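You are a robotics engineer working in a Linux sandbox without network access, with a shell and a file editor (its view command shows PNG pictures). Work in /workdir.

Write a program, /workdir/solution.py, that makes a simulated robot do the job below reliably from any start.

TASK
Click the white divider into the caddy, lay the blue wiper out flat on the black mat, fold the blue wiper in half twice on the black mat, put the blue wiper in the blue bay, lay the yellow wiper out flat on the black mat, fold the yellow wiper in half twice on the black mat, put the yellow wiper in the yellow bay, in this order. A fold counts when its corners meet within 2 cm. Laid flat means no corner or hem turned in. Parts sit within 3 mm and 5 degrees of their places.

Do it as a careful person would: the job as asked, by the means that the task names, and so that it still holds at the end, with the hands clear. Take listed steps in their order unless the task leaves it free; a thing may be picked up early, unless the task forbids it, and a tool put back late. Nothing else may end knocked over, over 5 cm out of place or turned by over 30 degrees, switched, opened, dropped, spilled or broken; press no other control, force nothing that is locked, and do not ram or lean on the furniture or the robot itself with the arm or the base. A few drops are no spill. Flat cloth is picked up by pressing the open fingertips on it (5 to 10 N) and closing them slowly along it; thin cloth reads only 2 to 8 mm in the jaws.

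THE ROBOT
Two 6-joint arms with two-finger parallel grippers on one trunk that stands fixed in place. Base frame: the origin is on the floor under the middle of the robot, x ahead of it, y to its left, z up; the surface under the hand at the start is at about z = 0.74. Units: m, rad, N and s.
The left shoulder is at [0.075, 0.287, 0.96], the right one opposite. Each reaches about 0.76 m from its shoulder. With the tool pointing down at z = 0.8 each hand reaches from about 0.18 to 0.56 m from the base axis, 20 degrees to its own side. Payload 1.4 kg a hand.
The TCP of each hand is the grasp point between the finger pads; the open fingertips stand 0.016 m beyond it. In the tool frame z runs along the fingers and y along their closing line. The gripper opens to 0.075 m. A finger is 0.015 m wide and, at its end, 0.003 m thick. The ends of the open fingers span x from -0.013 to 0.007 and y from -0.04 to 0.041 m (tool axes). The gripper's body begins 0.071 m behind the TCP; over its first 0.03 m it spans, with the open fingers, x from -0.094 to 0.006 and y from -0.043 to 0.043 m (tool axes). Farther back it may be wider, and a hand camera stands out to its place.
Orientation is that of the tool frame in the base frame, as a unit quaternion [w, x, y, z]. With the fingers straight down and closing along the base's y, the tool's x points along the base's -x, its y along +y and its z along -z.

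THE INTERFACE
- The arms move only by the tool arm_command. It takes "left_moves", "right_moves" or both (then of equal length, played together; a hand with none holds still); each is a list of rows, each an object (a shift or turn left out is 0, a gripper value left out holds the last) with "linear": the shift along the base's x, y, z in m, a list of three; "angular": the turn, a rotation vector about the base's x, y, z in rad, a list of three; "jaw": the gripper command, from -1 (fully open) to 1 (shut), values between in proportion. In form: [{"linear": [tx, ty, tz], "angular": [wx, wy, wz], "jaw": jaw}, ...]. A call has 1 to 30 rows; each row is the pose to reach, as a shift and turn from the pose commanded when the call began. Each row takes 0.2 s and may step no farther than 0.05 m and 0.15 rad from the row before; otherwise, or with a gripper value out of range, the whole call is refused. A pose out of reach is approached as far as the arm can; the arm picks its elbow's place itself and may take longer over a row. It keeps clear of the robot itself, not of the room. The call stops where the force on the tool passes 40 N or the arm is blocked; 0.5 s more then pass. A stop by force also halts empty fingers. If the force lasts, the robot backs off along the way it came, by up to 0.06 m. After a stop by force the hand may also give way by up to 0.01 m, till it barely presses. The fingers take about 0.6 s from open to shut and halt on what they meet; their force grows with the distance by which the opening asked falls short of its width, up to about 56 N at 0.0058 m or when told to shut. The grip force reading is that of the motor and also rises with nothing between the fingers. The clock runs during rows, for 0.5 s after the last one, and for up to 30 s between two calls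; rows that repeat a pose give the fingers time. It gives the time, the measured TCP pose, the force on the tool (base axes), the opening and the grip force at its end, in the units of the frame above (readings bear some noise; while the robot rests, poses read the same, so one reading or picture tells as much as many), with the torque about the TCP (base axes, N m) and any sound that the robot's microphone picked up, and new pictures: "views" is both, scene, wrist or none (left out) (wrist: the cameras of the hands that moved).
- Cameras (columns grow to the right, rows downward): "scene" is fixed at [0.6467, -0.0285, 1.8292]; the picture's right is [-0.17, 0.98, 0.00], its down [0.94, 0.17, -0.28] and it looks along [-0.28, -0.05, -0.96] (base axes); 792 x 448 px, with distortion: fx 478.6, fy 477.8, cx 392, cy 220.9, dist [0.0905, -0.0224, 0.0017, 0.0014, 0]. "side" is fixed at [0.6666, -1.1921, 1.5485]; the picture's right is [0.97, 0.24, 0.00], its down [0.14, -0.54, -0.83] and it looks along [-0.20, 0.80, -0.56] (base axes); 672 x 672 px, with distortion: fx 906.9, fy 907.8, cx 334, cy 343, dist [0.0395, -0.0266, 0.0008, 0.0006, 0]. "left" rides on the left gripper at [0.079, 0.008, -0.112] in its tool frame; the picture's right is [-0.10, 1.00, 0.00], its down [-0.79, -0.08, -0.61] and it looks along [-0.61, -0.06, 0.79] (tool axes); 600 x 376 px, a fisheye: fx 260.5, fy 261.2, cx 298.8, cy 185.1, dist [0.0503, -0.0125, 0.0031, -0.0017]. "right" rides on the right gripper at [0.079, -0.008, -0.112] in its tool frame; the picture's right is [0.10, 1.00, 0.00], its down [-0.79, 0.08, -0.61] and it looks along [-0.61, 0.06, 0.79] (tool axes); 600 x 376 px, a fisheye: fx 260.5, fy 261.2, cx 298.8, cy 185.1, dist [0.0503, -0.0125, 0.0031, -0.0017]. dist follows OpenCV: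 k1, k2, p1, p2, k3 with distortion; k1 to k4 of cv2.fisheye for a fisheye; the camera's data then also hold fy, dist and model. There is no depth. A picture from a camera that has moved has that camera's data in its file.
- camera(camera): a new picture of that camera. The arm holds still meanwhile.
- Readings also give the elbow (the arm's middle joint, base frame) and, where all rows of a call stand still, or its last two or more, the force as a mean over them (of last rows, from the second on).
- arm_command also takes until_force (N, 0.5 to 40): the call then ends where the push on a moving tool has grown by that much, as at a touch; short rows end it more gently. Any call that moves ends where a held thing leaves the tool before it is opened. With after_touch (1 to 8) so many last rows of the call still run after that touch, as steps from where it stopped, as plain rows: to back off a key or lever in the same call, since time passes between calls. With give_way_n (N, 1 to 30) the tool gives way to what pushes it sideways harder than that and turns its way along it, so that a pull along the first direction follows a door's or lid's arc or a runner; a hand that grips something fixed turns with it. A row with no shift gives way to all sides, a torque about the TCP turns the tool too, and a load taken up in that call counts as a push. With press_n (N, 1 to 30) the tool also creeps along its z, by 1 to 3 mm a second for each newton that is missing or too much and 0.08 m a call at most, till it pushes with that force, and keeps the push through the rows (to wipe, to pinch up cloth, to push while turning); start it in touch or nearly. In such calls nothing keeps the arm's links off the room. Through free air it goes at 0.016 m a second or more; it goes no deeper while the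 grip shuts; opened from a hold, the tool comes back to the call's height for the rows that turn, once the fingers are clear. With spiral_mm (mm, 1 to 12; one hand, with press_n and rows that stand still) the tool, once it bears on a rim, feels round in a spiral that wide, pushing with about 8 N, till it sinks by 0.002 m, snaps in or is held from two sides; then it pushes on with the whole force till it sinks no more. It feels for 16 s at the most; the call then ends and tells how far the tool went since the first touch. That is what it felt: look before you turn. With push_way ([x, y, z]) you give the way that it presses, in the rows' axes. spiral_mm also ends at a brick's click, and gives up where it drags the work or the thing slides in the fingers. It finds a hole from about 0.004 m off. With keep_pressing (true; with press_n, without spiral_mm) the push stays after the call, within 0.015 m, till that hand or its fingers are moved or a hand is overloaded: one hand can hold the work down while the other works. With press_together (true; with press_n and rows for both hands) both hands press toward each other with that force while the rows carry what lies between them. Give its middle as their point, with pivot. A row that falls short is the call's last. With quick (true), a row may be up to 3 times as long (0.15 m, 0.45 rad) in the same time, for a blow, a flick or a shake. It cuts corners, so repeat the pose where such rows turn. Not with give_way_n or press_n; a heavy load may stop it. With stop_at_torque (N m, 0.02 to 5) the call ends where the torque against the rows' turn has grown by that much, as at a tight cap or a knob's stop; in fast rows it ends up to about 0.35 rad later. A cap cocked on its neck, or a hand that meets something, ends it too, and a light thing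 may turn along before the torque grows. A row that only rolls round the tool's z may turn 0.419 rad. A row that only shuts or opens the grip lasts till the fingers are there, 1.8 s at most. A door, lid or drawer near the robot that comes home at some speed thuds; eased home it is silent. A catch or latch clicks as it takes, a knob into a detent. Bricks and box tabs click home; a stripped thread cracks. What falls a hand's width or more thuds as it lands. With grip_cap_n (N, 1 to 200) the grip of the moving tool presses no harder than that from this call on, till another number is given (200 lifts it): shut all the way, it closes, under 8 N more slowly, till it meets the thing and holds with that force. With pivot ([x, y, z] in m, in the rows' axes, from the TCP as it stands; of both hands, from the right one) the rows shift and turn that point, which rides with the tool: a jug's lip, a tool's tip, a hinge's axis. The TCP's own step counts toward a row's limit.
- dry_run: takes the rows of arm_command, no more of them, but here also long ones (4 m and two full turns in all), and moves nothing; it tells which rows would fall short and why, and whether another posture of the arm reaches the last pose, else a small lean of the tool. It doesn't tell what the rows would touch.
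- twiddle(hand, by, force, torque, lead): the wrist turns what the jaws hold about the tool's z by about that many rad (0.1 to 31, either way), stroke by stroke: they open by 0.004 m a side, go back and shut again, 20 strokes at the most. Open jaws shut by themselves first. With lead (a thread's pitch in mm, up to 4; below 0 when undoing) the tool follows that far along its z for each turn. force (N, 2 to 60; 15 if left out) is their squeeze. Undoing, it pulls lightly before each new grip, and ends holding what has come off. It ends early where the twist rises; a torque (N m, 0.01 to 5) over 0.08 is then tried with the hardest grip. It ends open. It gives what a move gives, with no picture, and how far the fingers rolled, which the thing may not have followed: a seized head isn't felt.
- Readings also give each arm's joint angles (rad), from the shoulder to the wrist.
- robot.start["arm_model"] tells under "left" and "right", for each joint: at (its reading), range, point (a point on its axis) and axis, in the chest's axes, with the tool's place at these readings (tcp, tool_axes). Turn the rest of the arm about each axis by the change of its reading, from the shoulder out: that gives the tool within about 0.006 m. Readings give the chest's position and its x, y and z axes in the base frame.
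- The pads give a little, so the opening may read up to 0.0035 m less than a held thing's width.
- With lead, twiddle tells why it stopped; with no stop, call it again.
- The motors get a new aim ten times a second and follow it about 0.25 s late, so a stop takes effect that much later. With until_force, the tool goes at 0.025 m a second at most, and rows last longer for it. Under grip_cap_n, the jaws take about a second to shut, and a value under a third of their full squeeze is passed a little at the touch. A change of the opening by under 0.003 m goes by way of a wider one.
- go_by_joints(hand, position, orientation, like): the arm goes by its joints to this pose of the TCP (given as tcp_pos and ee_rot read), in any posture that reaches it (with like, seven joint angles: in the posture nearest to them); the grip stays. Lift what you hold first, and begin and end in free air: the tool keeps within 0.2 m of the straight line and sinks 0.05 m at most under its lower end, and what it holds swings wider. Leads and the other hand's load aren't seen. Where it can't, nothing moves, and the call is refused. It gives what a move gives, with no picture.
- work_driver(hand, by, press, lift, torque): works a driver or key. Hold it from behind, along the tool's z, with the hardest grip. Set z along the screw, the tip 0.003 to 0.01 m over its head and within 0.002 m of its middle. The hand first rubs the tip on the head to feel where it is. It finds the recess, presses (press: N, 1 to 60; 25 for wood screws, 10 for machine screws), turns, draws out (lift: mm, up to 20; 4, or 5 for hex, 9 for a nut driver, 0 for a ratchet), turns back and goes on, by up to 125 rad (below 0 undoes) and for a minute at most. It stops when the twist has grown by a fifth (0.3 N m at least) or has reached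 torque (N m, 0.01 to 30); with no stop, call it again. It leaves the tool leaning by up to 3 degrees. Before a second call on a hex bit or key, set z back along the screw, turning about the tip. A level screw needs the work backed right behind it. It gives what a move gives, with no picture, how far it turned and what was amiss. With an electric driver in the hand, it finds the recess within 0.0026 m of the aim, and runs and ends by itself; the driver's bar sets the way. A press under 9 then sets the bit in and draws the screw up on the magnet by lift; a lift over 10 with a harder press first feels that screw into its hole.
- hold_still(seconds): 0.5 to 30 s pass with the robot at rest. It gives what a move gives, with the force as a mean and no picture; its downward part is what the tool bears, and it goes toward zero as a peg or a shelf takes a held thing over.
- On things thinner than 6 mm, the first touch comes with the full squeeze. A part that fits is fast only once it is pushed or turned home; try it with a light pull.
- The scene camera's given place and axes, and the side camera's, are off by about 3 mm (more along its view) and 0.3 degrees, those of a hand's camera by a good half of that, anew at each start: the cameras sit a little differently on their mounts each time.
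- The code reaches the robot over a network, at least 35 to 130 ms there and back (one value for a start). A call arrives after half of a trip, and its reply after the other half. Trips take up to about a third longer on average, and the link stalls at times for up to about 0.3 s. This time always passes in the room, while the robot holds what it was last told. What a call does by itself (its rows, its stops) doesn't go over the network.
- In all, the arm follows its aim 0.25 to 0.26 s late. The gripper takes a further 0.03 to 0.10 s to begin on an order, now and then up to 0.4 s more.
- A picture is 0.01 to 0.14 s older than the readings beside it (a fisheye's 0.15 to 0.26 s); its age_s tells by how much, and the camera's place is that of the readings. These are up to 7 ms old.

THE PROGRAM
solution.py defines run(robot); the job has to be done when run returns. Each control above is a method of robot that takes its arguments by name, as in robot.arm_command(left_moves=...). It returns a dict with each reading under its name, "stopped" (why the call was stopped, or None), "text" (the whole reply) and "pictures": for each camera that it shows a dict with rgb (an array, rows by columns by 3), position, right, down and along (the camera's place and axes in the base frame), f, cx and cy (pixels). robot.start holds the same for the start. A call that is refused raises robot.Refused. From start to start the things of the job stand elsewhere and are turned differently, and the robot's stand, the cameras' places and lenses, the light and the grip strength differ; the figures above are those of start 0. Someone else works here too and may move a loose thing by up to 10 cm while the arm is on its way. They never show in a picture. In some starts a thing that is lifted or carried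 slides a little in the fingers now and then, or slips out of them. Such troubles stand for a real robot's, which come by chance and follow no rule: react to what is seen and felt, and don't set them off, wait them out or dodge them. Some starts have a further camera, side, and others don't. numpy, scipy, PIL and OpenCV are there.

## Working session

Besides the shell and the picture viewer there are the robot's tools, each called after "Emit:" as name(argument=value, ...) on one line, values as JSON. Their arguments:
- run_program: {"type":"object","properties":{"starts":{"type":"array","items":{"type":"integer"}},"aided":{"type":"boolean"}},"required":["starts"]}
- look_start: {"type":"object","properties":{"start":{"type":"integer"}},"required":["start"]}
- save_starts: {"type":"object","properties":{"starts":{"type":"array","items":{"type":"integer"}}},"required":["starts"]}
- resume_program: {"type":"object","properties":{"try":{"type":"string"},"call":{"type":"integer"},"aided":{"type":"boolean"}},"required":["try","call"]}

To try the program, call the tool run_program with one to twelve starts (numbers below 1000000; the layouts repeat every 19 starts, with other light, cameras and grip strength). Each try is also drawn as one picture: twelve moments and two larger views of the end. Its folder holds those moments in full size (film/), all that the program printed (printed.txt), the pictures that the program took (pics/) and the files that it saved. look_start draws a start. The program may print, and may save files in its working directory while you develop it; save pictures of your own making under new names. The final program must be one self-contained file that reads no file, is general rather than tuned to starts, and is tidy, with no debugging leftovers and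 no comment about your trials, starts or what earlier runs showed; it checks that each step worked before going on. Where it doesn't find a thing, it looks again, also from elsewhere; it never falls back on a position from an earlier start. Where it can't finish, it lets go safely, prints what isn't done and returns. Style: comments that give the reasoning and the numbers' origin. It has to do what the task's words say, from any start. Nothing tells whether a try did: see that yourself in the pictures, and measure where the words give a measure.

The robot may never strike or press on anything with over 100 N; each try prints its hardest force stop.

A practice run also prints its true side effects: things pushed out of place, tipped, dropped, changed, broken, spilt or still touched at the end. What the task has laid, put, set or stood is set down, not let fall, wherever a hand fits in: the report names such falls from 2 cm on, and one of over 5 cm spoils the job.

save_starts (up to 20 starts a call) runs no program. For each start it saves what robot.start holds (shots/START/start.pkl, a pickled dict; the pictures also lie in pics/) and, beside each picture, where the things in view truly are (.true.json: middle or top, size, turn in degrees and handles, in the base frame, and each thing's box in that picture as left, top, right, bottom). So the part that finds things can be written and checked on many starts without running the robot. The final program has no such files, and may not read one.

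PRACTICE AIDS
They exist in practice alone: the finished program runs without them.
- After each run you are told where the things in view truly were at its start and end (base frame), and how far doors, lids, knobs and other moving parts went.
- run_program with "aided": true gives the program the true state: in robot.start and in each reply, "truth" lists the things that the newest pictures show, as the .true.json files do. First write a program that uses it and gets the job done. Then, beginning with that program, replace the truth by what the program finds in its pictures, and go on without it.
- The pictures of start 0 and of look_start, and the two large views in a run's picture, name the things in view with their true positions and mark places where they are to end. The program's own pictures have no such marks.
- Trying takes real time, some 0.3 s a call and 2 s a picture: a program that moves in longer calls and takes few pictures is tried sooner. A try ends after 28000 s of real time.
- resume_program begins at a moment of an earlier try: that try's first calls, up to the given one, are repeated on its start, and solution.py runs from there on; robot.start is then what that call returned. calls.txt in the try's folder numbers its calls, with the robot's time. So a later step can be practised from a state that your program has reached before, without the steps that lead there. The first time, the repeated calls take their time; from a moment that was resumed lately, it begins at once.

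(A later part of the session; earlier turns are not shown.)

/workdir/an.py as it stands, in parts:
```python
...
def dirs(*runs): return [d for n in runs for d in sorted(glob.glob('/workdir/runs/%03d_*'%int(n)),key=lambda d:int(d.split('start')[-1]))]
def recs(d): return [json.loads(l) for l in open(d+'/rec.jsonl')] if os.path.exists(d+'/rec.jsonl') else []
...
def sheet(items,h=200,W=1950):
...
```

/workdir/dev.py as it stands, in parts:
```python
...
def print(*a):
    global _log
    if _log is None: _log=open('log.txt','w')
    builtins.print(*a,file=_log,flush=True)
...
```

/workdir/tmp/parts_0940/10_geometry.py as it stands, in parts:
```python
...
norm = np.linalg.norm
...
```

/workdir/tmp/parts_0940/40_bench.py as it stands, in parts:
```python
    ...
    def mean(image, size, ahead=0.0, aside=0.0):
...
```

Emit:
run_program(starts=[1916,1935,1954,1973,1911,1930,1900,1903,1915,1917,1902,1912], aided=true)

```text
start 1916: the program ran to its end; ended at 227 s after 82 calls; force stops 0; side effects: none; picture: runs/295_start1916/film.png
truly, at the start (base frame, m): white divider middle [0.431, -0.219, 0.771], turned 173.0 degrees; blue wiper middle [0.395, 0.321, 0.76], its own corners [[0.341, 0.409, 0.741], [0.361, 0.308, 0.741], [0.394, 0.225, 0.741], [0.461, 0.392, 0.743]], 31% lying open; black mat top [0.52, 0.01, 0.743], turned -90.0 degrees; blue bay top [0.406, -0.36, 0.744], turned -90.0 degrees; yellow wiper middle [0.65, 0.353, 0.756], its own corners [[0.616, 0.405, 0.741], [0.701, 0.343, 0.741], [0.724, 0.242, 0.741], [0.527, 0.358, 0.741]], 36% lying open; yellow bay top [0.594, -0.36, 0.744], turned -90.0 degrees; wiper caddy middle [0.5, -0.36, 0.758], turned -90.0 degrees
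truly, at the end (base frame, m): white divider middle [0.5, -0.36, 0.775], turned 90.0 degrees; blue wiper middle [0.393, 0.316, 0.761], its own corners [[0.341, 0.409, 0.741], [0.361, 0.308, 0.741], [0.391, 0.226, 0.741], [0.489, 0.356, 0.743]], 28% lying open; black mat top [0.52, 0.01, 0.743], turned -90.0 degrees; blue bay top [0.406, -0.36, 0.744], turned -90.0 degrees; yellow wiper middle [0.48, -0.038, 0.745], its own corners [[0.348, -0.177, 0.746], [0.335, 0.098, 0.758], [0.601, 0.101, 0.753], [0.626, -0.169, 0.744]], 95% lying open; yellow bay top [0.594, -0.36, 0.744], turned -90.0 degrees; wiper caddy middle [0.5, -0.36, 0.758], turned -90.0 degrees

start 1935: the program ran to its end; ended at 208 s after 74 calls; force stops 0; side effects: none; picture: runs/295_start1935/film.png
truly, at the start (base frame, m): white divider middle [0.431, -0.219, 0.771], turned 173.0 degrees; blue wiper middle [0.395, 0.321, 0.76], its own corners [[0.341, 0.409, 0.741], [0.361, 0.308, 0.741], [0.394, 0.225, 0.741], [0.461, 0.392, 0.743]], 31% lying open; black mat top [0.52, 0.01, 0.743], turned -90.0 degrees; blue bay top [0.406, -0.36, 0.744], turned -90.0 degrees; yellow wiper middle [0.65, 0.353, 0.756], its own corners [[0.616, 0.405, 0.741], [0.701, 0.343, 0.741], [0.724, 0.242, 0.741], [0.527, 0.358, 0.741]], 36% lying open; yellow bay top [0.594, -0.36, 0.744], turned -90.0 degrees; wiper caddy middle [0.5, -0.36, 0.758], turned -90.0 degrees
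truly, at the end (base frame, m): white divider middle [0.5, -0.36, 0.775], turned 90.0 degrees; blue wiper middle [0.393, 0.317, 0.76], its own corners [[0.341, 0.409, 0.741], [0.361, 0.308, 0.741], [0.391, 0.226, 0.741], [0.486, 0.364, 0.743]], 28% lying open; black mat top [0.52, 0.01, 0.743], turned -90.0 degrees; blue bay top [0.406, -0.36, 0.744], turned -90.0 degrees; yellow wiper middle [0.533, -0.003, 0.744], its own corners [[0.401, 0.133, 0.744], [0.665, 0.128, 0.763], [0.669, -0.144, 0.744], [0.39, -0.14, 0.744]], 97% lying open; yellow bay top [0.594, -0.36, 0.744], turned -90.0 degrees

start 1954: the program ran to its end; ended at 197 s after 74 calls; force stops 0; side effects: none; picture: runs/295_start1954/film.png
truly, at the start (base frame, m): white divider middle [0.431, -0.219, 0.771], turned 173.0 degrees; blue wiper middle [0.395, 0.321, 0.76], its own corners [[0.341, 0.409, 0.741], [0.361, 0.308, 0.741], [0.394, 0.225, 0.741], [0.461, 0.392, 0.743]], 31% lying open; black mat top [0.52, 0.01, 0.743], turned -90.0 degrees; blue bay top [0.406, -0.36, 0.744], turned -90.0 degrees; yellow wiper middle [0.65, 0.353, 0.756], its own corners [[0.616, 0.405, 0.741], [0.701, 0.343, 0.741], [0.724, 0.242, 0.741], [0.527, 0.358, 0.741]], 36% lying open; yellow bay top [0.594, -0.36, 0.744], turned -90.0 degrees; wiper caddy middle [0.5, -0.36, 0.758], turned -90.0 degrees
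truly, at the end (base frame, m): white divider middle [0.5, -0.36, 0.775], turned 90.0 degrees; blue wiper middle [0.394, 0.32, 0.76], its own corners [[0.341, 0.409, 0.741], [0.361, 0.308, 0.741], [0.393, 0.226, 0.741], [0.461, 0.392, 0.743]], 31% lying open; black mat top [0.52, 0.01, 0.743], turned -90.0 degrees; blue bay top [0.406, -0.36, 0.744], turned -90.0 degrees; yellow wiper middle [0.564, 0.022, 0.744], its own corners [[0.445, 0.159, 0.744], [0.697, 0.147, 0.762], [0.691, -0.122, 0.745], [0.412, -0.107, 0.744]], 92% lying open; yellow bay top [0.594, -0.36, 0.744], turned -90.0 degrees

start 1973: the program ran to its end; ended at 168 s after 59 calls; force stops 0; side effects: none; picture: runs/295_start1973/film.png
truly, at the start (base frame, m): white divider middle [0.431, -0.219, 0.771], turned 173.0 degrees; blue wiper middle [0.395, 0.321, 0.76], its own corners [[0.341, 0.409, 0.741], [0.361, 0.308, 0.741], [0.394, 0.225, 0.741], [0.461, 0.392, 0.743]], 31% lying open; black mat top [0.52, 0.01, 0.743], turned -90.0 degrees; blue bay top [0.406, -0.36, 0.744], turned -90.0 degrees; yellow wiper middle [0.65, 0.353, 0.756], its own corners [[0.616, 0.405, 0.741], [0.701, 0.343, 0.741], [0.724, 0.242, 0.741], [0.527, 0.358, 0.741]], 36% lying open; yellow bay top [0.594, -0.36, 0.744], turned -90.0 degrees; wiper caddy middle [0.5, -0.36, 0.758], turned -90.0 degrees
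truly, at the end (base frame, m): white divider middle [0.5, -0.36, 0.775], turned 90.0 degrees; blue wiper middle [0.391, 0.316, 0.76], its own corners [[0.341, 0.409, 0.741], [0.361, 0.308, 0.741], [0.379, 0.227, 0.741], [0.484, 0.365, 0.743]], 29% lying open; black mat top [0.52, 0.01, 0.743], turned -90.0 degrees; blue bay top [0.406, -0.36, 0.744], turned -90.0 degrees; yellow wiper middle [0.515, -0.024, 0.744], its own corners [[0.377, 0.113, 0.744], [0.655, 0.118, 0.756], [0.656, -0.165, 0.746], [0.379, -0.16, 0.744]], 98% lying open; yellow bay top [0.594, -0.36, 0.744], turned -90.0 degrees

start 1911: the program ran to its end; ended at 210 s after 76 calls; force stops 0; side effects: none; picture: runs/295_start1911/film.png
truly, at the start (base frame, m): white divider middle [0.37, -0.22, 0.771], turned 0.0 degrees; blue wiper middle [0.295, 0.321, 0.76], its own corners [[0.241, 0.409, 0.741], [0.261, 0.308, 0.741], [0.294, 0.225, 0.741], [0.361, 0.392, 0.743]], 31% lying open; black mat top [0.42, 0.01, 0.743], turned -90.0 degrees; blue bay top [0.306, -0.36, 0.744], turned -90.0 degrees; yellow wiper middle [0.557, 0.359, 0.758], its own corners [[0.553, 0.424, 0.742], [0.609, 0.351, 0.741], [0.625, 0.281, 0.741], [0.429, 0.354, 0.741]], 32% lying open; yellow bay top [0.494, -0.36, 0.744], turned -90.0 degrees; wiper caddy middle [0.4, -0.36, 0.758], turned -90.0 degrees
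truly, at the end (base frame, m): white divider middle [0.4, -0.36, 0.775], turned -90.0 degrees; blue wiper middle [0.456, -0.028, 0.745], its own corners [[0.315, 0.119, 0.745], [0.331, -0.143, 0.744], [0.596, -0.173, 0.744], [0.589, 0.107, 0.746]], 95% lying open; black mat top [0.42, 0.01, 0.743], turned -90.0 degrees; blue bay top [0.306, -0.36, 0.744], turned -90.0 degrees; yellow wiper middle [0.557, 0.359, 0.758], its own corners [[0.553, 0.424, 0.742], [0.609, 0.351, 0.741], [0.625, 0.281, 0.741], [0.429, 0.354, 0.741]], 32% lying open; yellow bay top [0.494, -0.36, 0.744], turned -90.0 degrees; wiper caddy middle [0.4, -0.36, 0.758], turned -90.0 degrees

start 1930: the program ran to its end; ended at 152 s after 48 calls; force stops 0; side effects: none; picture: runs/295_start1930/film.png
truly, at the start (base frame, m): white divider middle [0.37, -0.22, 0.771], turned 0.0 degrees; blue wiper middle [0.295, 0.321, 0.76], its own corners [[0.241, 0.409, 0.741], [0.261, 0.308, 0.741], [0.294, 0.225, 0.741], [0.361, 0.392, 0.743]], 31% lying open; black mat top [0.42, 0.01, 0.743], turned -90.0 degrees; blue bay top [0.306, -0.36, 0.744], turned -90.0 degrees; yellow wiper middle [0.557, 0.359, 0.758], its own corners [[0.553, 0.424, 0.742], [0.609, 0.351, 0.741], [0.625, 0.281, 0.741], [0.429, 0.354, 0.741]], 32% lying open; yellow bay top [0.494, -0.36, 0.744], turned -90.0 degrees; wiper caddy middle [0.4, -0.36, 0.758], turned -90.0 degrees
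truly, at the end (base frame, m): white divider middle [0.4, -0.36, 0.775], turned -90.0 degrees; blue wiper middle [0.405, -0.024, 0.744], its own corners [[0.261, 0.121, 0.745], [0.265, -0.163, 0.744], [0.549, -0.164, 0.749], [0.544, 0.116, 0.744]], 99% lying open; black mat top [0.42, 0.01, 0.743], turned -90.0 degrees; blue bay top [0.306, -0.36, 0.744], turned -90.0 degrees; yellow wiper middle [0.557, 0.359, 0.758], its own corners [[0.553, 0.424, 0.742], [0.609, 0.351, 0.741], [0.625, 0.281, 0.741], [0.429, 0.354, 0.741]], 32% lying open; yellow bay top [0.494, -0.36, 0.744], turned -90.0 degrees; wiper caddy middle [0.4, -0.36, 0.758], turned -90.0 degrees

start 1900: the program ran to its end; ended at 181 s after 61 calls; force stops 0; side effects: none; picture: runs/295_start1900/film.png
truly, at the start (base frame, m): white divider middle [0.473, -0.329, 0.771], turned -3.0 degrees; blue wiper middle [0.311, 0.233, 0.759], its own corners [[0.251, 0.325, 0.741], [0.273, 0.221, 0.741], [0.31, 0.146, 0.741], [0.39, 0.306, 0.743]], 31% lying open; black mat top [0.47, -0.09, 0.743], turned -90.0 degrees; blue bay top [0.356, -0.46, 0.744], turned -90.0 degrees; yellow wiper middle [0.608, 0.206, 0.757], its own corners [[0.574, 0.253, 0.741], [0.655, 0.202, 0.741], [0.692, 0.13, 0.741], [0.486, 0.208, 0.741]], 33% lying open; yellow bay top [0.544, -0.46, 0.744], turned -90.0 degrees; wiper caddy middle [0.45, -0.46, 0.758], turned -90.0 degrees
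truly, at the end (base frame, m): white divider middle [0.45, -0.46, 0.775], turned -90.0 degrees; blue wiper middle [0.429, -0.077, 0.745], its own corners [[0.292, 0.06, 0.744], [0.284, -0.217, 0.744], [0.561, -0.214, 0.744], [0.573, 0.06, 0.744]], 94% lying open; black mat top [0.47, -0.09, 0.743], turned -90.0 degrees; blue bay top [0.356, -0.46, 0.744], turned -90.0 degrees; yellow wiper middle [0.608, 0.206, 0.757], its own corners [[0.574, 0.253, 0.741], [0.655, 0.202, 0.741], [0.692, 0.13, 0.741], [0.486, 0.208, 0.741]], 33% lying open; yellow bay top [0.544, -0.46, 0.744], turned -90.0 degrees; wiper caddy middle [0.45, -0.46, 0.758], turned -90.0 degrees; folded blue t-shirt middle [0.452, 0.801, 0.769], turned -89.0 degrees; folded blue t-shirt middle [0.46, 0.792, 0.749], turned -91.0 degrees

start 1903: the program ran to its end; ended at 250 s after 87 calls; force stops 0; side effects: none; picture: runs/295_start1903/film.png
truly, at the start (base frame, m): white divider middle [0.37, -0.37, 0.771], turned 0.0 degrees; blue wiper middle [0.247, 0.204, 0.76], its own corners [[0.194, 0.272, 0.741], [0.202, 0.175, 0.741], [0.285, 0.087, 0.741], [0.32, 0.271, 0.743]], 30% lying open; black mat top [0.42, -0.14, 0.743], turned -90.0 degrees; blue bay top [0.306, -0.51, 0.744], turned -90.0 degrees; yellow wiper middle [0.544, 0.17, 0.757], its own corners [[0.505, 0.233, 0.741], [0.6, 0.185, 0.741], [0.614, 0.068, 0.748], [0.411, 0.177, 0.741]], 36% lying open; yellow bay top [0.494, -0.51, 0.744], turned -90.0 degrees; wiper caddy middle [0.4, -0.51, 0.758], turned -90.0 degrees
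truly, at the end (base frame, m): white divider middle [0.4, -0.51, 0.775], turned -90.0 degrees; blue wiper middle [0.445, -0.14, 0.745], its own corners [[0.583, -0.009, 0.749], [0.346, -0.004, 0.744], [0.302, -0.266, 0.749], [0.582, -0.29, 0.744]], 93% lying open; black mat top [0.42, -0.14, 0.743], turned -90.0 degrees; blue bay top [0.306, -0.51, 0.744], turned -90.0 degrees; yellow wiper middle [0.544, 0.17, 0.757], its own corners [[0.505, 0.233, 0.741], [0.6, 0.185, 0.741], [0.614, 0.068, 0.748], [0.411, 0.177, 0.741]], 36% lying open; yellow bay top [0.494, -0.51, 0.744], turned -90.0 degrees; wiper caddy middle [0.4, -0.51, 0.758], turned -90.0 degrees

start 1915: the program ran to its end; ended at 234 s after 88 calls; force stops 0; side effects: none; picture: runs/295_start1915/film.png
truly, at the start (base frame, m): white divider middle [0.467, -0.18, 0.771], turned 1.0 degrees; blue wiper middle [0.324, 0.369, 0.762], its own corners [[0.258, 0.447, 0.741], [0.296, 0.369, 0.741], [0.311, 0.278, 0.741], [0.401, 0.44, 0.743]], 28% lying open; black mat top [0.47, 0.06, 0.743], turned -90.0 degrees; blue bay top [0.356, -0.31, 0.744], turned -90.0 degrees; yellow wiper middle [0.583, 0.338, 0.759], its own corners [[0.56, 0.401, 0.741], [0.643, 0.337, 0.741], [0.662, 0.262, 0.744], [0.449, 0.335, 0.741]], 33% lying open; yellow bay top [0.544, -0.31, 0.744], turned -90.0 degrees; wiper caddy middle [0.45, -0.31, 0.758], turned -90.0 degrees
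truly, at the end (base frame, m): white divider middle [0.45, -0.31, 0.775], turned -90.0 degrees; blue wiper middle [0.446, 0.067, 0.744], its own corners [[0.313, 0.208, 0.745], [0.296, -0.069, 0.744], [0.573, -0.078, 0.745], [0.593, 0.203, 0.744]], 96% lying open; black mat top [0.47, 0.06, 0.743], turned -90.0 degrees; blue bay top [0.356, -0.31, 0.744], turned -90.0 degrees; yellow wiper middle [0.583, 0.338, 0.759], its own corners [[0.56, 0.401, 0.741], [0.643, 0.337, 0.741], [0.662, 0.262, 0.744], [0.449, 0.335, 0.741]], 33% lying open; yellow bay top [0.544, -0.31, 0.744], turned -90.0 degrees; wiper caddy middle [0.45, -0.31, 0.758], turned -90.0 degrees

start 1917: the program ran to its end; ended at 178 s after 62 calls; force stops 0; side effects: none; picture: runs/295_start1917/film.png
truly, at the start (base frame, m): white divider middle [0.452, -0.275, 0.771], turned -2.0 degrees; blue wiper middle [0.337, 0.274, 0.761], its own corners [[0.282, 0.363, 0.744], [0.301, 0.276, 0.741], [0.338, 0.164, 0.741], [0.394, 0.344, 0.741]], 28% lying open; black mat top [0.47, -0.04, 0.743], turned -90.0 degrees; blue bay top [0.356, -0.41, 0.744], turned -90.0 degrees; yellow wiper middle [0.576, 0.238, 0.759], its own corners [[0.556, 0.306, 0.741], [0.645, 0.237, 0.741], [0.648, 0.158, 0.747], [0.471, 0.238, 0.743]], 32% lying open; yellow bay top [0.544, -0.41, 0.744], turned -90.0 degrees; wiper caddy middle [0.45, -0.41, 0.758], turned -90.0 degrees
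truly, at the end (base frame, m): white divider middle [0.45, -0.41, 0.775], turned -90.0 degrees; blue wiper middle [0.486, -0.05, 0.744], its own corners [[0.349, 0.096, 0.744], [0.341, -0.186, 0.744], [0.626, -0.197, 0.744], [0.63, 0.086, 0.753]], 100% lying open; black mat top [0.47, -0.04, 0.743], turned -90.0 degrees; blue bay top [0.356, -0.41, 0.744], turned -90.0 degrees; yellow wiper middle [0.576, 0.238, 0.759], its own corners [[0.556, 0.306, 0.741], [0.645, 0.237, 0.741], [0.648, 0.158, 0.747], [0.471, 0.238, 0.743]], 32% lying open; yellow bay top [0.544, -0.41, 0.744], turned -90.0 degrees; wiper caddy middle [0.45, -0.41, 0.758], turned -90.0 degrees

start 1902: the program ran to its end; ended at 235 s after 80 calls; force stops 0; side effects: none; picture: runs/295_start1902/film.png
truly, at the start (base frame, m): white divider middle [0.424, -0.333, 0.771], turned 2.0 degrees; blue wiper middle [0.321, 0.248, 0.762], its own corners [[0.276, 0.338, 0.741], [0.282, 0.236, 0.741], [0.331, 0.142, 0.741], [0.39, 0.315, 0.743]], 30% lying open; black mat top [0.47, -0.09, 0.743], turned -90.0 degrees; blue bay top [0.356, -0.46, 0.744], turned -90.0 degrees; yellow wiper middle [0.576, 0.195, 0.758], its own corners [[0.566, 0.26, 0.741], [0.625, 0.181, 0.741], [0.621, 0.081, 0.744], [0.458, 0.233, 0.741]], 33% lying open; yellow bay top [0.544, -0.46, 0.744], turned -90.0 degrees; wiper caddy middle [0.45, -0.46, 0.758], turned -90.0 degrees
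truly, at the end (base frame, m): white divider middle [0.45, -0.46, 0.775], turned -90.0 degrees; blue wiper middle [0.435, -0.089, 0.745], its own corners [[0.293, 0.052, 0.749], [0.297, -0.231, 0.744], [0.579, -0.224, 0.744], [0.567, 0.052, 0.748]], 98% lying open; black mat top [0.47, -0.09, 0.743], turned -90.0 degrees; blue bay top [0.356, -0.46, 0.744], turned -90.0 degrees; yellow wiper middle [0.576, 0.195, 0.758], its own corners [[0.566, 0.26, 0.741], [0.625, 0.181, 0.741], [0.621, 0.081, 0.744], [0.458, 0.233, 0.741]], 33% lying open; yellow bay top [0.544, -0.46, 0.744], turned -90.0 degrees; wiper caddy middle [0.45, -0.46, 0.758], turned -90.0 degrees; folded blue t-shirt middle [0.452, 0.801, 0.769], turned -89.0 degrees

start 1912: the program ran to its end; ended at 183 s after 66 calls; force stops 0; side effects: none; picture: runs/295_start1912/film.png
truly, at the start (base frame, m): white divider middle [0.416, -0.331, 0.771], turned -1.0 degrees; blue wiper middle [0.315, 0.232, 0.76], its own corners [[0.25, 0.313, 0.741], [0.281, 0.217, 0.741], [0.328, 0.131, 0.741], [0.38, 0.312, 0.743]], 30% lying open; black mat top [0.47, -0.09, 0.743], turned -90.0 degrees; blue bay top [0.356, -0.46, 0.744], turned -90.0 degrees; yellow wiper middle [0.609, 0.187, 0.757], its own corners [[0.594, 0.265, 0.741], [0.663, 0.197, 0.741], [0.684, 0.088, 0.747], [0.467, 0.2, 0.741]], 38% lying open; yellow bay top [0.544, -0.46, 0.744], turned -90.0 degrees; wiper caddy middle [0.45, -0.46, 0.758], turned -90.0 degrees
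truly, at the end (base frame, m): white divider middle [0.45, -0.46, 0.775], turned -90.0 degrees; blue wiper middle [0.461, -0.083, 0.745], its own corners [[0.329, 0.053, 0.744], [0.316, -0.216, 0.744], [0.582, -0.218, 0.744], [0.604, 0.05, 0.744]], 93% lying open; black mat top [0.47, -0.09, 0.743], turned -90.0 degrees; blue bay top [0.356, -0.46, 0.744], turned -90.0 degrees; yellow wiper middle [0.609, 0.187, 0.757], its own corners [[0.594, 0.265, 0.741], [0.663, 0.197, 0.741], [0.684, 0.088, 0.747], [0.467, 0.2, 0.741]], 38% lying open; yellow bay top [0.544, -0.46, 0.744], turned -90.0 degrees; wiper caddy middle [0.45, -0.46, 0.758], turned -90.0 degrees; folded blue t-shirt middle [0.452, 0.801, 0.769], turned -89.0 degrees; folded blue t-shirt middle [0.46, 0.792, 0.749], turned -91.0 degrees
```

```bash
cd /workdir; python3 an.py flats 295; grep -H "VARIANT\|SECOND" runs/295_*/log.txt | cut -c14-140 | grep -v "blue"; python3 - <<'E'
import an
it=[]
for d in an.dirs(295):
    it+=[(d+'/'+r['im'],'%s %s#%d'%(d[-4:],r['l'][-1],r['call'])) for r in an.recs(d) if r['l'].startswith('iron')]
an.sheet(it,145,1920)
E
```

```text
09:47:09
1900: (31)T(33)H(k11 t13 w6 s0)30(k6 t14 w5 s0)I2(k8 t8 w4 s21)
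1902: (29)H!(25)H(75)H(k45 t8 w35 s-11)H(k17 t13 w9 s-3)30(k7 t11 w5 s-6)I0(k6 t8 w3 s-2)
1903: (29)T(45)H!(47)S(44)H(k51 t12 w11 s22)21(k32 t17 w19 s22)I3(k24 t18 w19 s-9)I1
1911: (29)T(40)H(k17 t15 w12 s-12)30(k7 t12 w6 s-8)I0(k11 t11 w7 s-5)I1(k12 t8 w6 s-21)
1912: (30)H(k27 t11 w20 s-9)30(k3 t12 w7 s0)I2(k9 t14 w4 s22)I2(k10 t15 w7 s29)
1915: (28)T!(27)T!(27)T(40)H(k17 t19 w8 s-13)30(k3 t14 w3 s-5)I0(k5 t11 w3 s-2)I0
1916: (35)T(52)H!(50)H!(49)H!(48)H(k18 t16 w13 s-7)30(k13 t15 w11 s-2)I3
1917: (27)H(84)H(k22 t8 w14 s-13)21(k0 t11 w4 s-4)I0(k-3 t6 w2 s1)
1930: (30)T(42)H(k11 t7 w4 s-15)30(k0 t6 w2 s-8)
1935: (35)T(46)H(k7 t18 w2 s2)21(k4 t19 w3 s0)I2(k7 t18 w3 s11)I2(k10 t17 w4 s14)
1954: (35)T(44)H(k8 t18 w4 s1)21(k4 t20 w3 s-2)I2(k11 t23 w4 s19)I2(k18 t22 w6 s27)
1973: (35)T(57)H(k4 t16 w4 s7)21(k2 t16 w3 s4)I2(k1 t8 w3 s11)
t1903/log.txt:SECOND {'cap': 400, 'draw': 0.03, 'sweep': 0.006, 'rows': 60, 'force': 8}
t1911/log.txt:SECOND {'cap': 400, 'draw': 0.03, 'sweep': 0.006, 'rows': 60, 'force': 8}
t1912/log.txt:SECOND {'cap': 400, 'draw': 0.03, 'sweep': 0.006, 'rows': 60, 'force': 8}
t1915/log.txt:SECOND {'cap': 400, 'draw': 0.03, 'sweep': 0.006, 'rows': 60, 'force': 8}
t1916/log.txt:VARIANT yellow 0
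t1935/log.txt:VARIANT yellow 1
t1935/log.txt:SECOND {'cap': 400, 'draw': 0.01, 'sweep': 0.022, 'rows': 60, 'force': 8}
t1954/log.txt:VARIANT yellow 0
t1954/log.txt:SECOND {'cap': 400, 'draw': 0.03, 'sweep': 0.006, 'rows': 12, 'force': 22}
t1973/log.txt:VARIANT yellow 1
```

View /workdir/tmp/a.png

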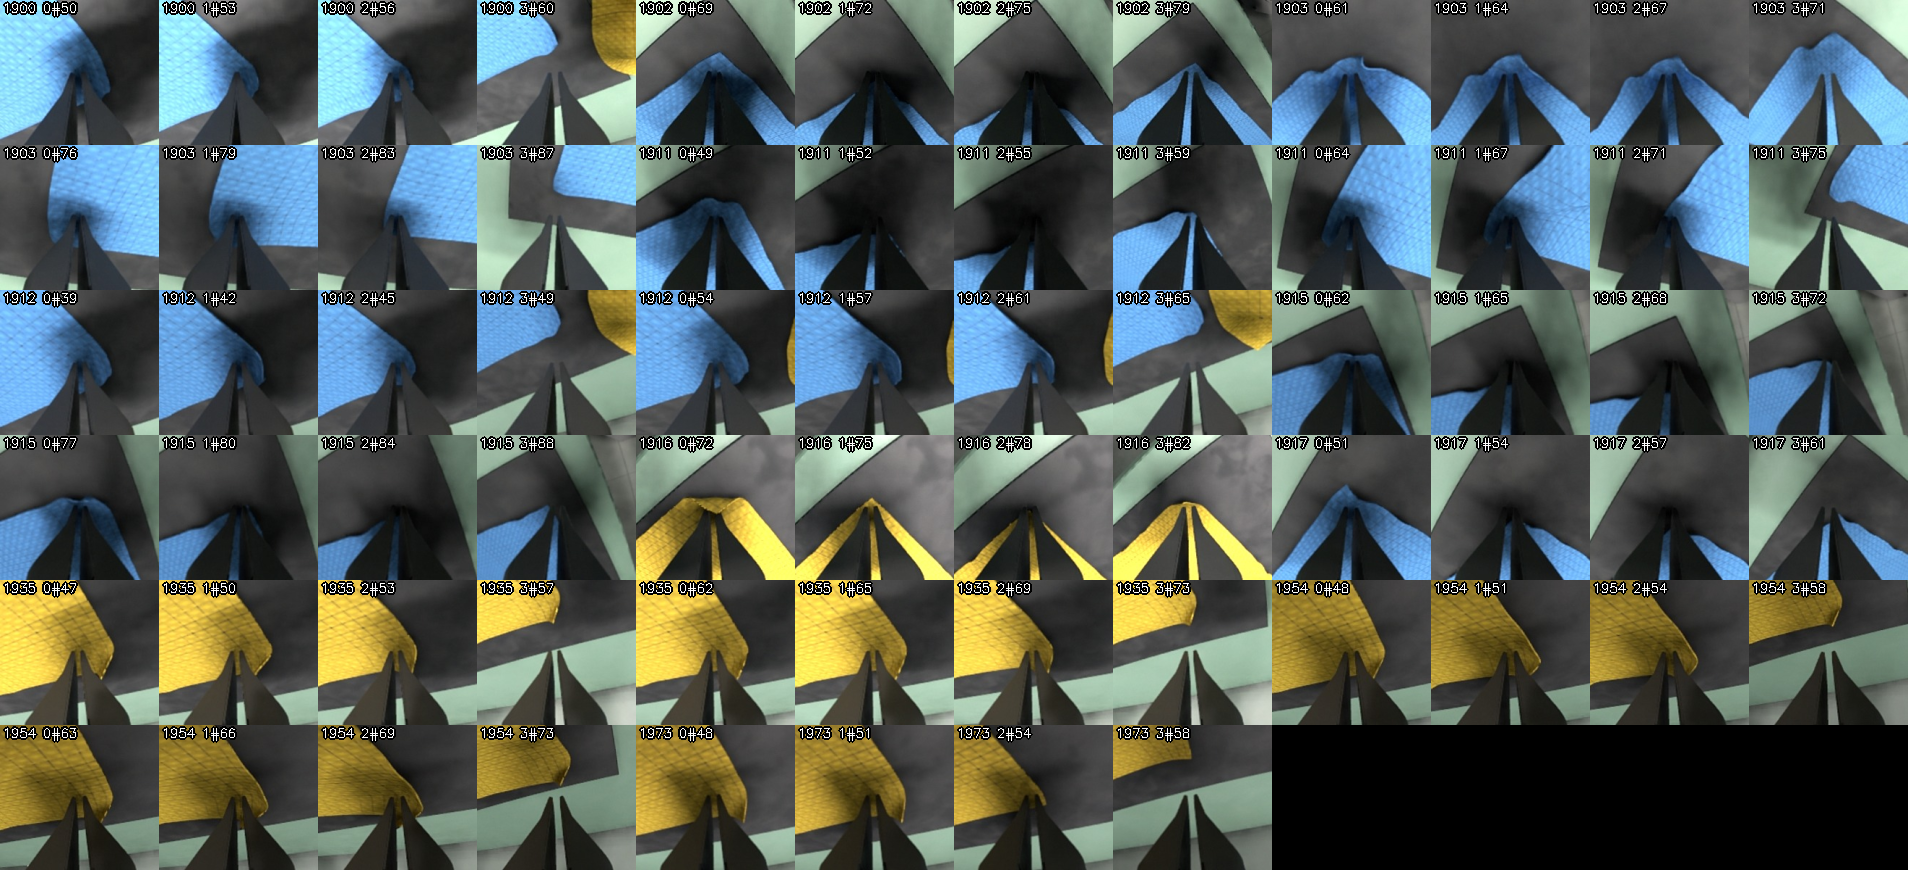

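```bash
cd /workdir; python3 - <<'E'
import an
it=[]
for d in an.dirs(294,295):
    R=an.recs(d); new=[]
    for i,r in enumerate(R):
        if r['l'].startswith('scoop_') and min(r['gap'])<0.0008 and r['call']<130:
            p=[q for q in R[:i] if q['l']=='see'][-1]
            new+=[(d+'/'+p['im'],d[-4:]),(d+'/'+r['im'],'%s#%d'%(r['l'][-1],r['call']))]
    it+=new
an.sheet(it,215,1950)
E
grep -A9 "TEST tow" runs/295_start1915/log.txt | grep "TEST tow\|^#\|>>" | cut -c1-150; grep -A11 "TEST hang" runs/295_start1916/log.txt | grep "TEST hang\|^#\|>>" | cut -c1-200
```

```text
TEST tow left -22 10 [ 0.465 -0.09 ] 42
#18 w/scoop/touch/travel/glide t65(+5.1) | l [0.3254, 0.2831, 0.8266] F[0.36, 0.17, 1.32] gap 40.1 g0
#19 read/tow/scoop/touch/glide t67(+2.1) | l [0.3198, 0.2816, 0.7607] F[-0.2, 0.0, 0.8] gap 40.1 g0
#20 pread/tow/scoop/touch/stay t69(+1.8) | l [0.3196, 0.2818, 0.7562] F[-0.99, 0.44, 6.91] gap 39.8 g0
#21 job/spread/tow/scoop t71(+1.8) | l [0.3241, 0.2921, 0.7547] F[-1.3, -2.8, 11.3] gap 0.2 g18
#23 job/put_down/stay t72(+1.6) | l [0.3304, 0.3038, 0.7557] F[0.56, 0.73, 13.57] gap 39.9 g0
TEST tow left -26 10 [ 0.465 -0.09 ] 46
#26 w/scoop/touch/travel/glide t84(+5.1) | l [0.3191, 0.2931, 0.823] F[-0.65, -0.03, 0.61] gap 40.0 g0
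#27 read/tow/scoop/touch/glide t86(+2.1) | l [0.3203, 0.2923, 0.7598] F[-0.2, 0.3, 1.4] gap 40.0 g0
#28 pread/tow/scoop/touch/stay t88(+1.8) | l [0.3202, 0.2923, 0.7557] F[-0.6, -0.36, 6.94] gap 40.0 g0
#29 job/spread/tow/scoop t89(+1.9) | l [0.3251, 0.3052, 0.754] F[-1.4, -3.3, 8.8] gap 0.0 g41
#31 job/put_down/stay t91(+1.8) | l [0.332, 0.316, 0.7568] F[-0.01, -0.02, 10.15] gap 39.4 g0
TEST tow left -30 10 [ 0.465 -0.06 ] 50
#34 w/scoop/touch/travel/glide t102(+5.1) | l [0.3224, 0.3013, 0.8215] F[0.65, -0.34, 0.48] gap 40.2 g0
#35 read/tow/scoop/touch/glide t104(+2.0) | l [0.32, 0.3067, 0.7594] F[0.9, -0.6, 1.3] gap 40.2 g0
#36 pread/tow/scoop/touch/stay t106(+1.8) | l [0.3196, 0.3065, 0.7547] F[-1.45, -0.09, 6.65] gap 39.9 g0
#37 job/spread/tow/scoop t108(+1.9) | l [0.324, 0.3154, 0.7545] F[-2.5, -2.0, 8.6] gap 7.8 g12
#38 ead/tow/scoop/tighten/stay t110(+1.8) | l [0.3242, 0.3193, 0.7543] F[-1.66, -1.56, 7.34] gap 2.0 g55
#39 job/spread/tow/carry/glide t115(+5.2) | l [0.4526, -0.0452, 0.7582] F[-0.3, 1.0, -0.5] gap 1.6 g54
#40 job/spread/tow/let_go/stay t117(+1.7) | l [0.4571, -0.0501, 0.7619] F[2.1, -2.11, 1.03] gap 49.8 g0
TEST hang [(-90, 10), (90, 10)]
#27 g/scoop/touch/travel/glide t94(+6.5) | l [0.3902, 0.1292, 0.828] F[0.13, -0.14, 0.84] gap 40.1 g0 | r [0.3979, -0.1223, 0.828] F[-1.78, -1.31, 0.02] gap 40.0 g0
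#28 ead/hang/scoop/touch/glide t96(+2.1) | l [0.3877, 0.1222, 0.7675] F[0.0, 0.2, 0.3] gap 40.1 g0 | r [0.4031, -0.1242, 0.7666] F[-0.7, -0.2, 0.9] gap 40.0 g0
#29 read/hang/scoop/touch/stay t98(+1.8) | l [0.3877, 0.1225, 0.7611] F[-1.08, 0.57, 7.83] gap 40.1 g0 | r [0.4029, -0.1244, 0.7592] F[-2.3, -0.48, 7.4] gap 40.0 g0
#30 job/spread/hang/scoop t100(+1.8) | l [0.3998, 0.1229, 0.7616] F[-3.9, 0.6, 8.8] gap 0.0 g6 | r [0.4151, -0.1232, 0.7599] F[-4.6, -0.3, 9.6] gap 1.8 g59
#31 ad/hang/scoop/tighten/stay t101(+1.2) | l [0.4013, 0.1222, 0.7614] F[-1.79, -0.42, 10.32] gap 0.0 g45
TEST hang [(-90, 10), (90, 10)]
#36 g/scoop/touch/travel/glide t117(+6.6) | l [0.3846, 0.1218, 0.8302] F[-1.57, 1.13, 0.25] gap 40.0 g0 | r [0.4228, -0.1246, 0.8291] F[-2.36, -1.31, 0.39] gap 40.5 g0
#37 ead/hang/scoop/touch/glide t119(+2.1) | l [0.3834, 0.1181, 0.7693] F[-0.1, 0.5, 1.4] gap 40.0 g0 | r [0.4206, -0.1254, 0.7662] F[-0.7, -1.2, 1.1] gap 40.5 g0
#38 read/hang/scoop/touch/stay t120(+1.8) | l [0.3824, 0.1187, 0.764] F[-0.98, 0.31, 8.73] gap 40.0 g0 | r [0.4202, -0.1258, 0.7591] F[-2.16, -0.47, 7.1] gap 40.4 g0
#39 job/spread/hang/scoop t122(+1.8) | l [0.3952, 0.1205, 0.7623] F[-2.5, 1.2, 4.9] gap 0.1 g2 | r [0.4343, -0.1242, 0.7597] F[-4.3, 0.1, 10.3] gap 2.1 g32
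#40 ad/hang/scoop/tighten/stay t124(+1.4) | l [0.3983, 0.1203, 0.7623] F[-2.65, 0.23, 6.76] gap 0.1 g46
TEST hang [(-90, 10), (90, 10)]
#45 g/scoop/touch/travel/glide t140(+6.6) | l [0.3985, 0.1157, 0.8311] F[-1.95, 0.96, 0.51] gap 40.0 g0 | r [0.4271, -0.1128, 0.8285] F[-2.31, -1.02, 0.08] gap 40.2 g0
#46 ead/hang/scoop/touch/glide t142(+2.1) | l [0.3958, 0.1155, 0.7678] F[-0.2, 0.9, 1.2] gap 40.0 g0 | r [0.4239, -0.1142, 0.7662] F[-1.3, -0.5, 0.8] gap 40.2 g0
#47 read/hang/scoop/touch/stay t144(+1.8) | l [0.3953, 0.1155, 0.7625] F[-0.13, 0.02, 8.85] gap 40.0 g0 | r [0.4239, -0.1149, 0.7592] F[-2.06, -0.86, 7.26] gap 39.9 g0
#48 job/spread/hang/scoop t146(+1.8) | l [0.4098, 0.1164, 0.7619] F[-4.4, -0.3, 10.2] gap 0.1 g29 | r [0.4392, -0.1159, 0.7595] F[-3.8, -0.7, 10.5] gap 2.7 g43
#50 job/put_down/stay t147(+1.7) | l [0.423, 0.1147, 0.7644] F[-0.48, -0.13, 9.8] gap 39.8 g0 | r [0.4376, -0.116, 0.7595] F[-3.45, 0.04, 8.19] gap 39.9 g0
TEST hang [(0, 24), (90, 10)]
#53 g/scoop/touch/travel/glide t162(+6.4) | l [0.5788, 0.0463, 0.8277] F[-4.44, 2.26, -0.12] gap 40.1 g0 | r [0.4736, -0.1326, 0.8284] F[-2.1, -0.64, -0.06] gap 40.2 g0
#54 ead/hang/scoop/touch/glide t164(+2.2) | l [0.5751, 0.0402, 0.7685] F[-0.1, 0.5, 1.2] gap 40.1 g0 | r [0.4696, -0.1308, 0.7671] F[-4.2, -1.9, 1.4] gap 40.2 g0
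#55 read/hang/scoop/touch/stay t166(+1.8) | l [0.5757, 0.0393, 0.7622] F[-2.32, 1.21, 7.1] gap 40.1 g0 | r [0.4698, -0.131, 0.7596] F[-1.11, -0.86, 6.45] gap 40.2 g0
#56 job/spread/hang/scoop t167(+1.8) | l [0.5738, 0.0262, 0.7626] F[2.8, 1.0, 11.1] gap 1.9 g60 | r [0.4591, -0.1232, 0.76] F[1.8, -1.1, 10.6] gap 2.7 g27
#57 ob/spread/hang/carry/glide t168(+1.2) | l [0.5569, 0.0223, 0.7998] F[3.4, -2.4, -0.5] gap 1.9 g59 | r [0.4503, -0.1164, 0.8021] F[1.4, -0.1, -2.1] gap 2.3 g27
#58 ob/spread/hang/carry/glide t175(+6.4) | l [0.3075, 0.079, 1.0255] F[2.26, -4.29, 0.93] gap 1.9 g60 | r [0.3173, -0.1403, 1.0251] F[1.64, 3.36, 0.72] gap 2.2 g26
#59 ob/spread/hang/carry/glide t181(+6.0) | l [0.6053, 0.0776, 0.7791] F[-7.3, 1.1, -0.4] gap 1.9 g59 | r [0.6184, -0.1425, 0.7803] F[-8.3, 0.4, 0.0] gap 2.2 g26
```

View /workdir/tmp/a.png

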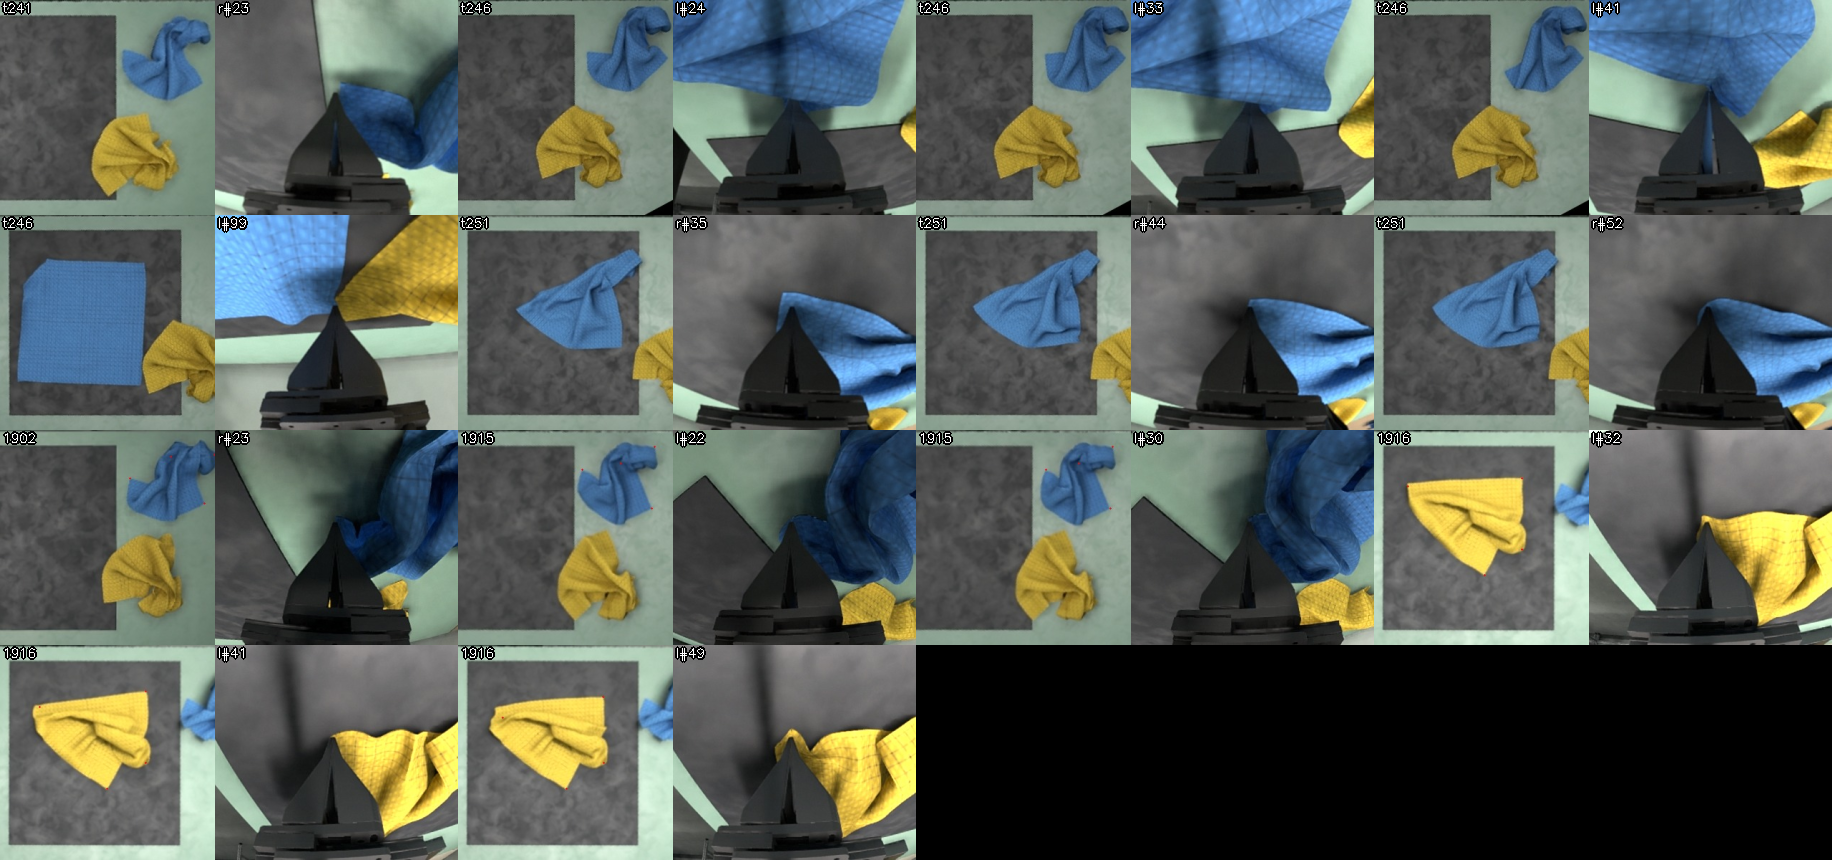

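```bash
cd /workdir; python3 - <<'E'
import an,numpy as np
A=np.array
for d in an.dirs(295):
    R=an.recs(d)
    for k,r in enumerate(R):
        if r['l']=='iron0':
            p=R[k-1]; j=np.linalg.norm(A(p['C'])-r['tip'],axis=1).argmin(); C=A(p['C']); out=(C[j]-C.mean(0))*[1,1,0]; out/=np.linalg.norm(out); o=d[-4:]+' own%d t%2.0f top%2.0f z%2.0f '%(j,max(p['tucks'])*1e3,p['top']*1e3-743,C[j,2]*1e3-743)
            for q in R[k:k+5]:
                c=A(q['C']); o+='| tip %3.0f z%2.0f opp %3.0f'%((c[j]-C[j])@out*1e3,c[j,2]*1e3-743,(c[j-2]-C[j-2])@out*1e3)
                if 'tip' in q and q['l']!='iron3': o+=' fing %3.0f z%4.1f'%((A(q['tip'])-C[j])@out*1e3,(q['tip'][2]-r['tip'][2])*1e3)
            print(o)
E
grep -A16 "TEST iron" runs/295_start1935/log.txt | grep "^#" | head -8 | cut -c1-200
```

```text
1900 own3 t14 top17 z 6 | tip  -3 z 1 opp   0 fing -27 z 0.0| tip  -8 z 1 opp -18 fing -25 z 1.1| tip  -4 z 1 opp -19 fing -20 z-1.6| tip  39 z 1 opp  28| tip  39 z 1 opp  28
1902 own1 t11 top14 z 1 | tip   4 z 2 opp   0 fing -25 z 0.0| tip -24 z 1 opp -31 fing -25 z 1.4| tip -24 z 1 opp -31 fing -19 z-1.5| tip -24 z 1 opp -30| tip -24 z 1 opp -30
1903 own1 t17 top21 z 1 | tip   0 z 0 opp   0 fing -12 z 0.0| tip  -1 z 1 opp -31 fing -15 z 1.1| tip  -1 z 0 opp -31 fing -13 z-0.4| tip  57 z 1 opp  35| tip  57 z 1 opp  35
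1903 own3 t18 top11 z 1 | tip  -1 z 1 opp   0 fing -28 z 0.0| tip  -5 z 2 opp  -1 fing -27 z 1.2| tip -11 z 1 opp  -4 fing -22 z-0.6| tip  39 z 1 opp  36
1911 own1 t12 top12 z 1 | tip  -1 z 1 opp   0 fing -20 z 0.0| tip -33 z 1 opp -33 fing -20 z 2.5| tip -33 z 1 opp -33 fing -13 z-3.5| tip -33 z 1 opp -31| tip -33 z 1 opp -31
1911 own2 t11 top12 z 1 | tip   1 z 1 opp   0 fing -25 z 0.0| tip  -3 z 1 opp -14 fing -26 z 0.9| tip  -7 z 1 opp -18 fing -20 z-1.6| tip  34 z 1 opp  28| tip  34 z 1 opp  28
1912 own3 t12 top11 z 1 | tip   1 z 3 opp   0 fing -24 z 0.0| tip  -3 z 9 opp -23 fing -24 z 1.1| tip  -5 z 1 opp -23 fing -19 z-1.0| tip  41 z 1 opp  20| tip  41 z 1 opp  20
1912 own3 t14 top12 z 1 | tip   0 z 1 opp   0 fing -25 z 0.0| tip  -4 z 9 opp -12 fing -25 z 1.1| tip  -6 z10 opp -13 fing -22 z-1.0| tip  25 z 1 opp  24| tip  25 z 1 opp  24
1915 own1 t14 top12 z 1 | tip   1 z 0 opp   0 fing -13 z 0.0| tip -28 z 1 opp -35 fing -13 z 2.0| tip -28 z 1 opp -35 fing  -5 z-2.1| tip -28 z 1 opp -35| tip -28 z 1 opp -35
1915 own1 t11 top12 z 1 | tip   0 z 1 opp   0 fing -20 z 0.0| tip -11 z 1 opp -29 fing -20 z 1.4| tip -11 z 0 opp -29 fing -13 z-1.8| tip -11 z 1 opp -29
1916 own1 t15 top20 z20 | tip   0 z19 opp   0 fing -17 z 0.0| tip   0 z 1 opp -27 fing -17 z 1.2| tip  -5 z 0 opp -28 fing -10 z-1.7| tip  -9 z15 opp -28
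1917 own1 t11 top14 z 3 | tip  10 z 1 opp   0 fing -20 z 0.0| tip -20 z 1 opp -32 fing -20 z 2.4| tip -20 z 1 opp -32 fing -14 z-1.8| tip -22 z 1 opp -32| tip -22 z 1 opp -32
1935 own1 t19 top19 z19 | tip  -0 z19 opp   1 fing -21 z 0.0| tip  -7 z20 opp  -6 fing -20 z 1.1| tip  10 z22 opp  -7 fing  -2 z-0.9| tip  18 z20 opp  12| tip  18 z20 opp  12
1935 own1 t18 top20 z20 | tip   1 z20 opp   0 fing -21 z 0.0| tip   1 z20 opp  -4 fing -21 z 0.8| tip   9 z22 opp  -4 fing  -0 z-1.6| tip  14 z20 opp  13| tip  14 z20 opp  13
1954 own1 t20 top19 z19 | tip   0 z19 opp   0 fing -19 z 0.0| tip  -9 z23 opp -15 fing -19 z 1.3| tip  -7 z23 opp -16 fing -17 z-1.1| tip  29 z19 opp  23| tip  29 z19 opp  23
1954 own1 t23 top19 z19 | tip   2 z19 opp   0 fing -21 z 0.0| tip -15 z22 opp -13 fing -21 z 1.4| tip -10 z23 opp -13 fing -11 z-4.2| tip  31 z19 opp  26| tip  31 z19 opp  26
1973 own1 t16 top18 z18 | tip   1 z18 opp   0 fing -26 z 0.0| tip  -1 z18 opp  -4 fing -26 z 1.1| tip   9 z 3 opp  -5 fing  -3 z-1.0| tip   5 z13 opp  -4| tip   5 z13 opp  -4
#44 ob/iron/touch/travel/glide t151(+6.0) | l [0.6121, 0.0905, 0.8287] F[-4.28, 1.49, -0.08] gap 3.8 g0 | r [0.4191, -0.115, 0.8331] F[-2.67, -1.39, 0.49] gap 4.8 g0
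#45 job/iron/touch/glide t153(+2.1) | l [0.6104, 0.095, 0.7641] F[-6.8, 2.2, 2.8] gap 3.9 g0 | r [0.4203, -0.1121, 0.7662] F[-0.9, -1.6, 1.5] gap 4.8 g0
#46 job/iron/touch/stay t155(+1.9) | l [0.6111, 0.0942, 0.7633] F[0.45, -0.28, 5.67] gap 3.9 g0 | r [0.42, -0.1125, 0.76] F[-0.49, -0.32, 3.6] gap 4.8 g0
#48 job/iron/glide t156(+0.9) | l [0.6112, 0.0944, 0.7642] F[-2.5, 1.6, 2.0] gap 3.8 g0
#49 job/iron/drag/glide t158(+1.7) | r [0.4122, -0.1244, 0.7602] F[2.2, 2.8, 5.3] gap 4.7 g0
#51 job/iron/glide t159(+1.5) | l [0.6247, 0.1069, 0.7638] F[-8.6, 1.7, 2.9] gap 3.8 g0
#52 job/iron/stay t161(+2.3) | l [0.6251, 0.1069, 0.7622] F[-0.38, -1.19, 8.8] gap 4.0 g0
#54 job/iron/rise/glide t163(+1.3) | r [0.4012, -0.1323, 0.8241] F[0.1, 1.2, -1.7] gap 4.8 g0
```

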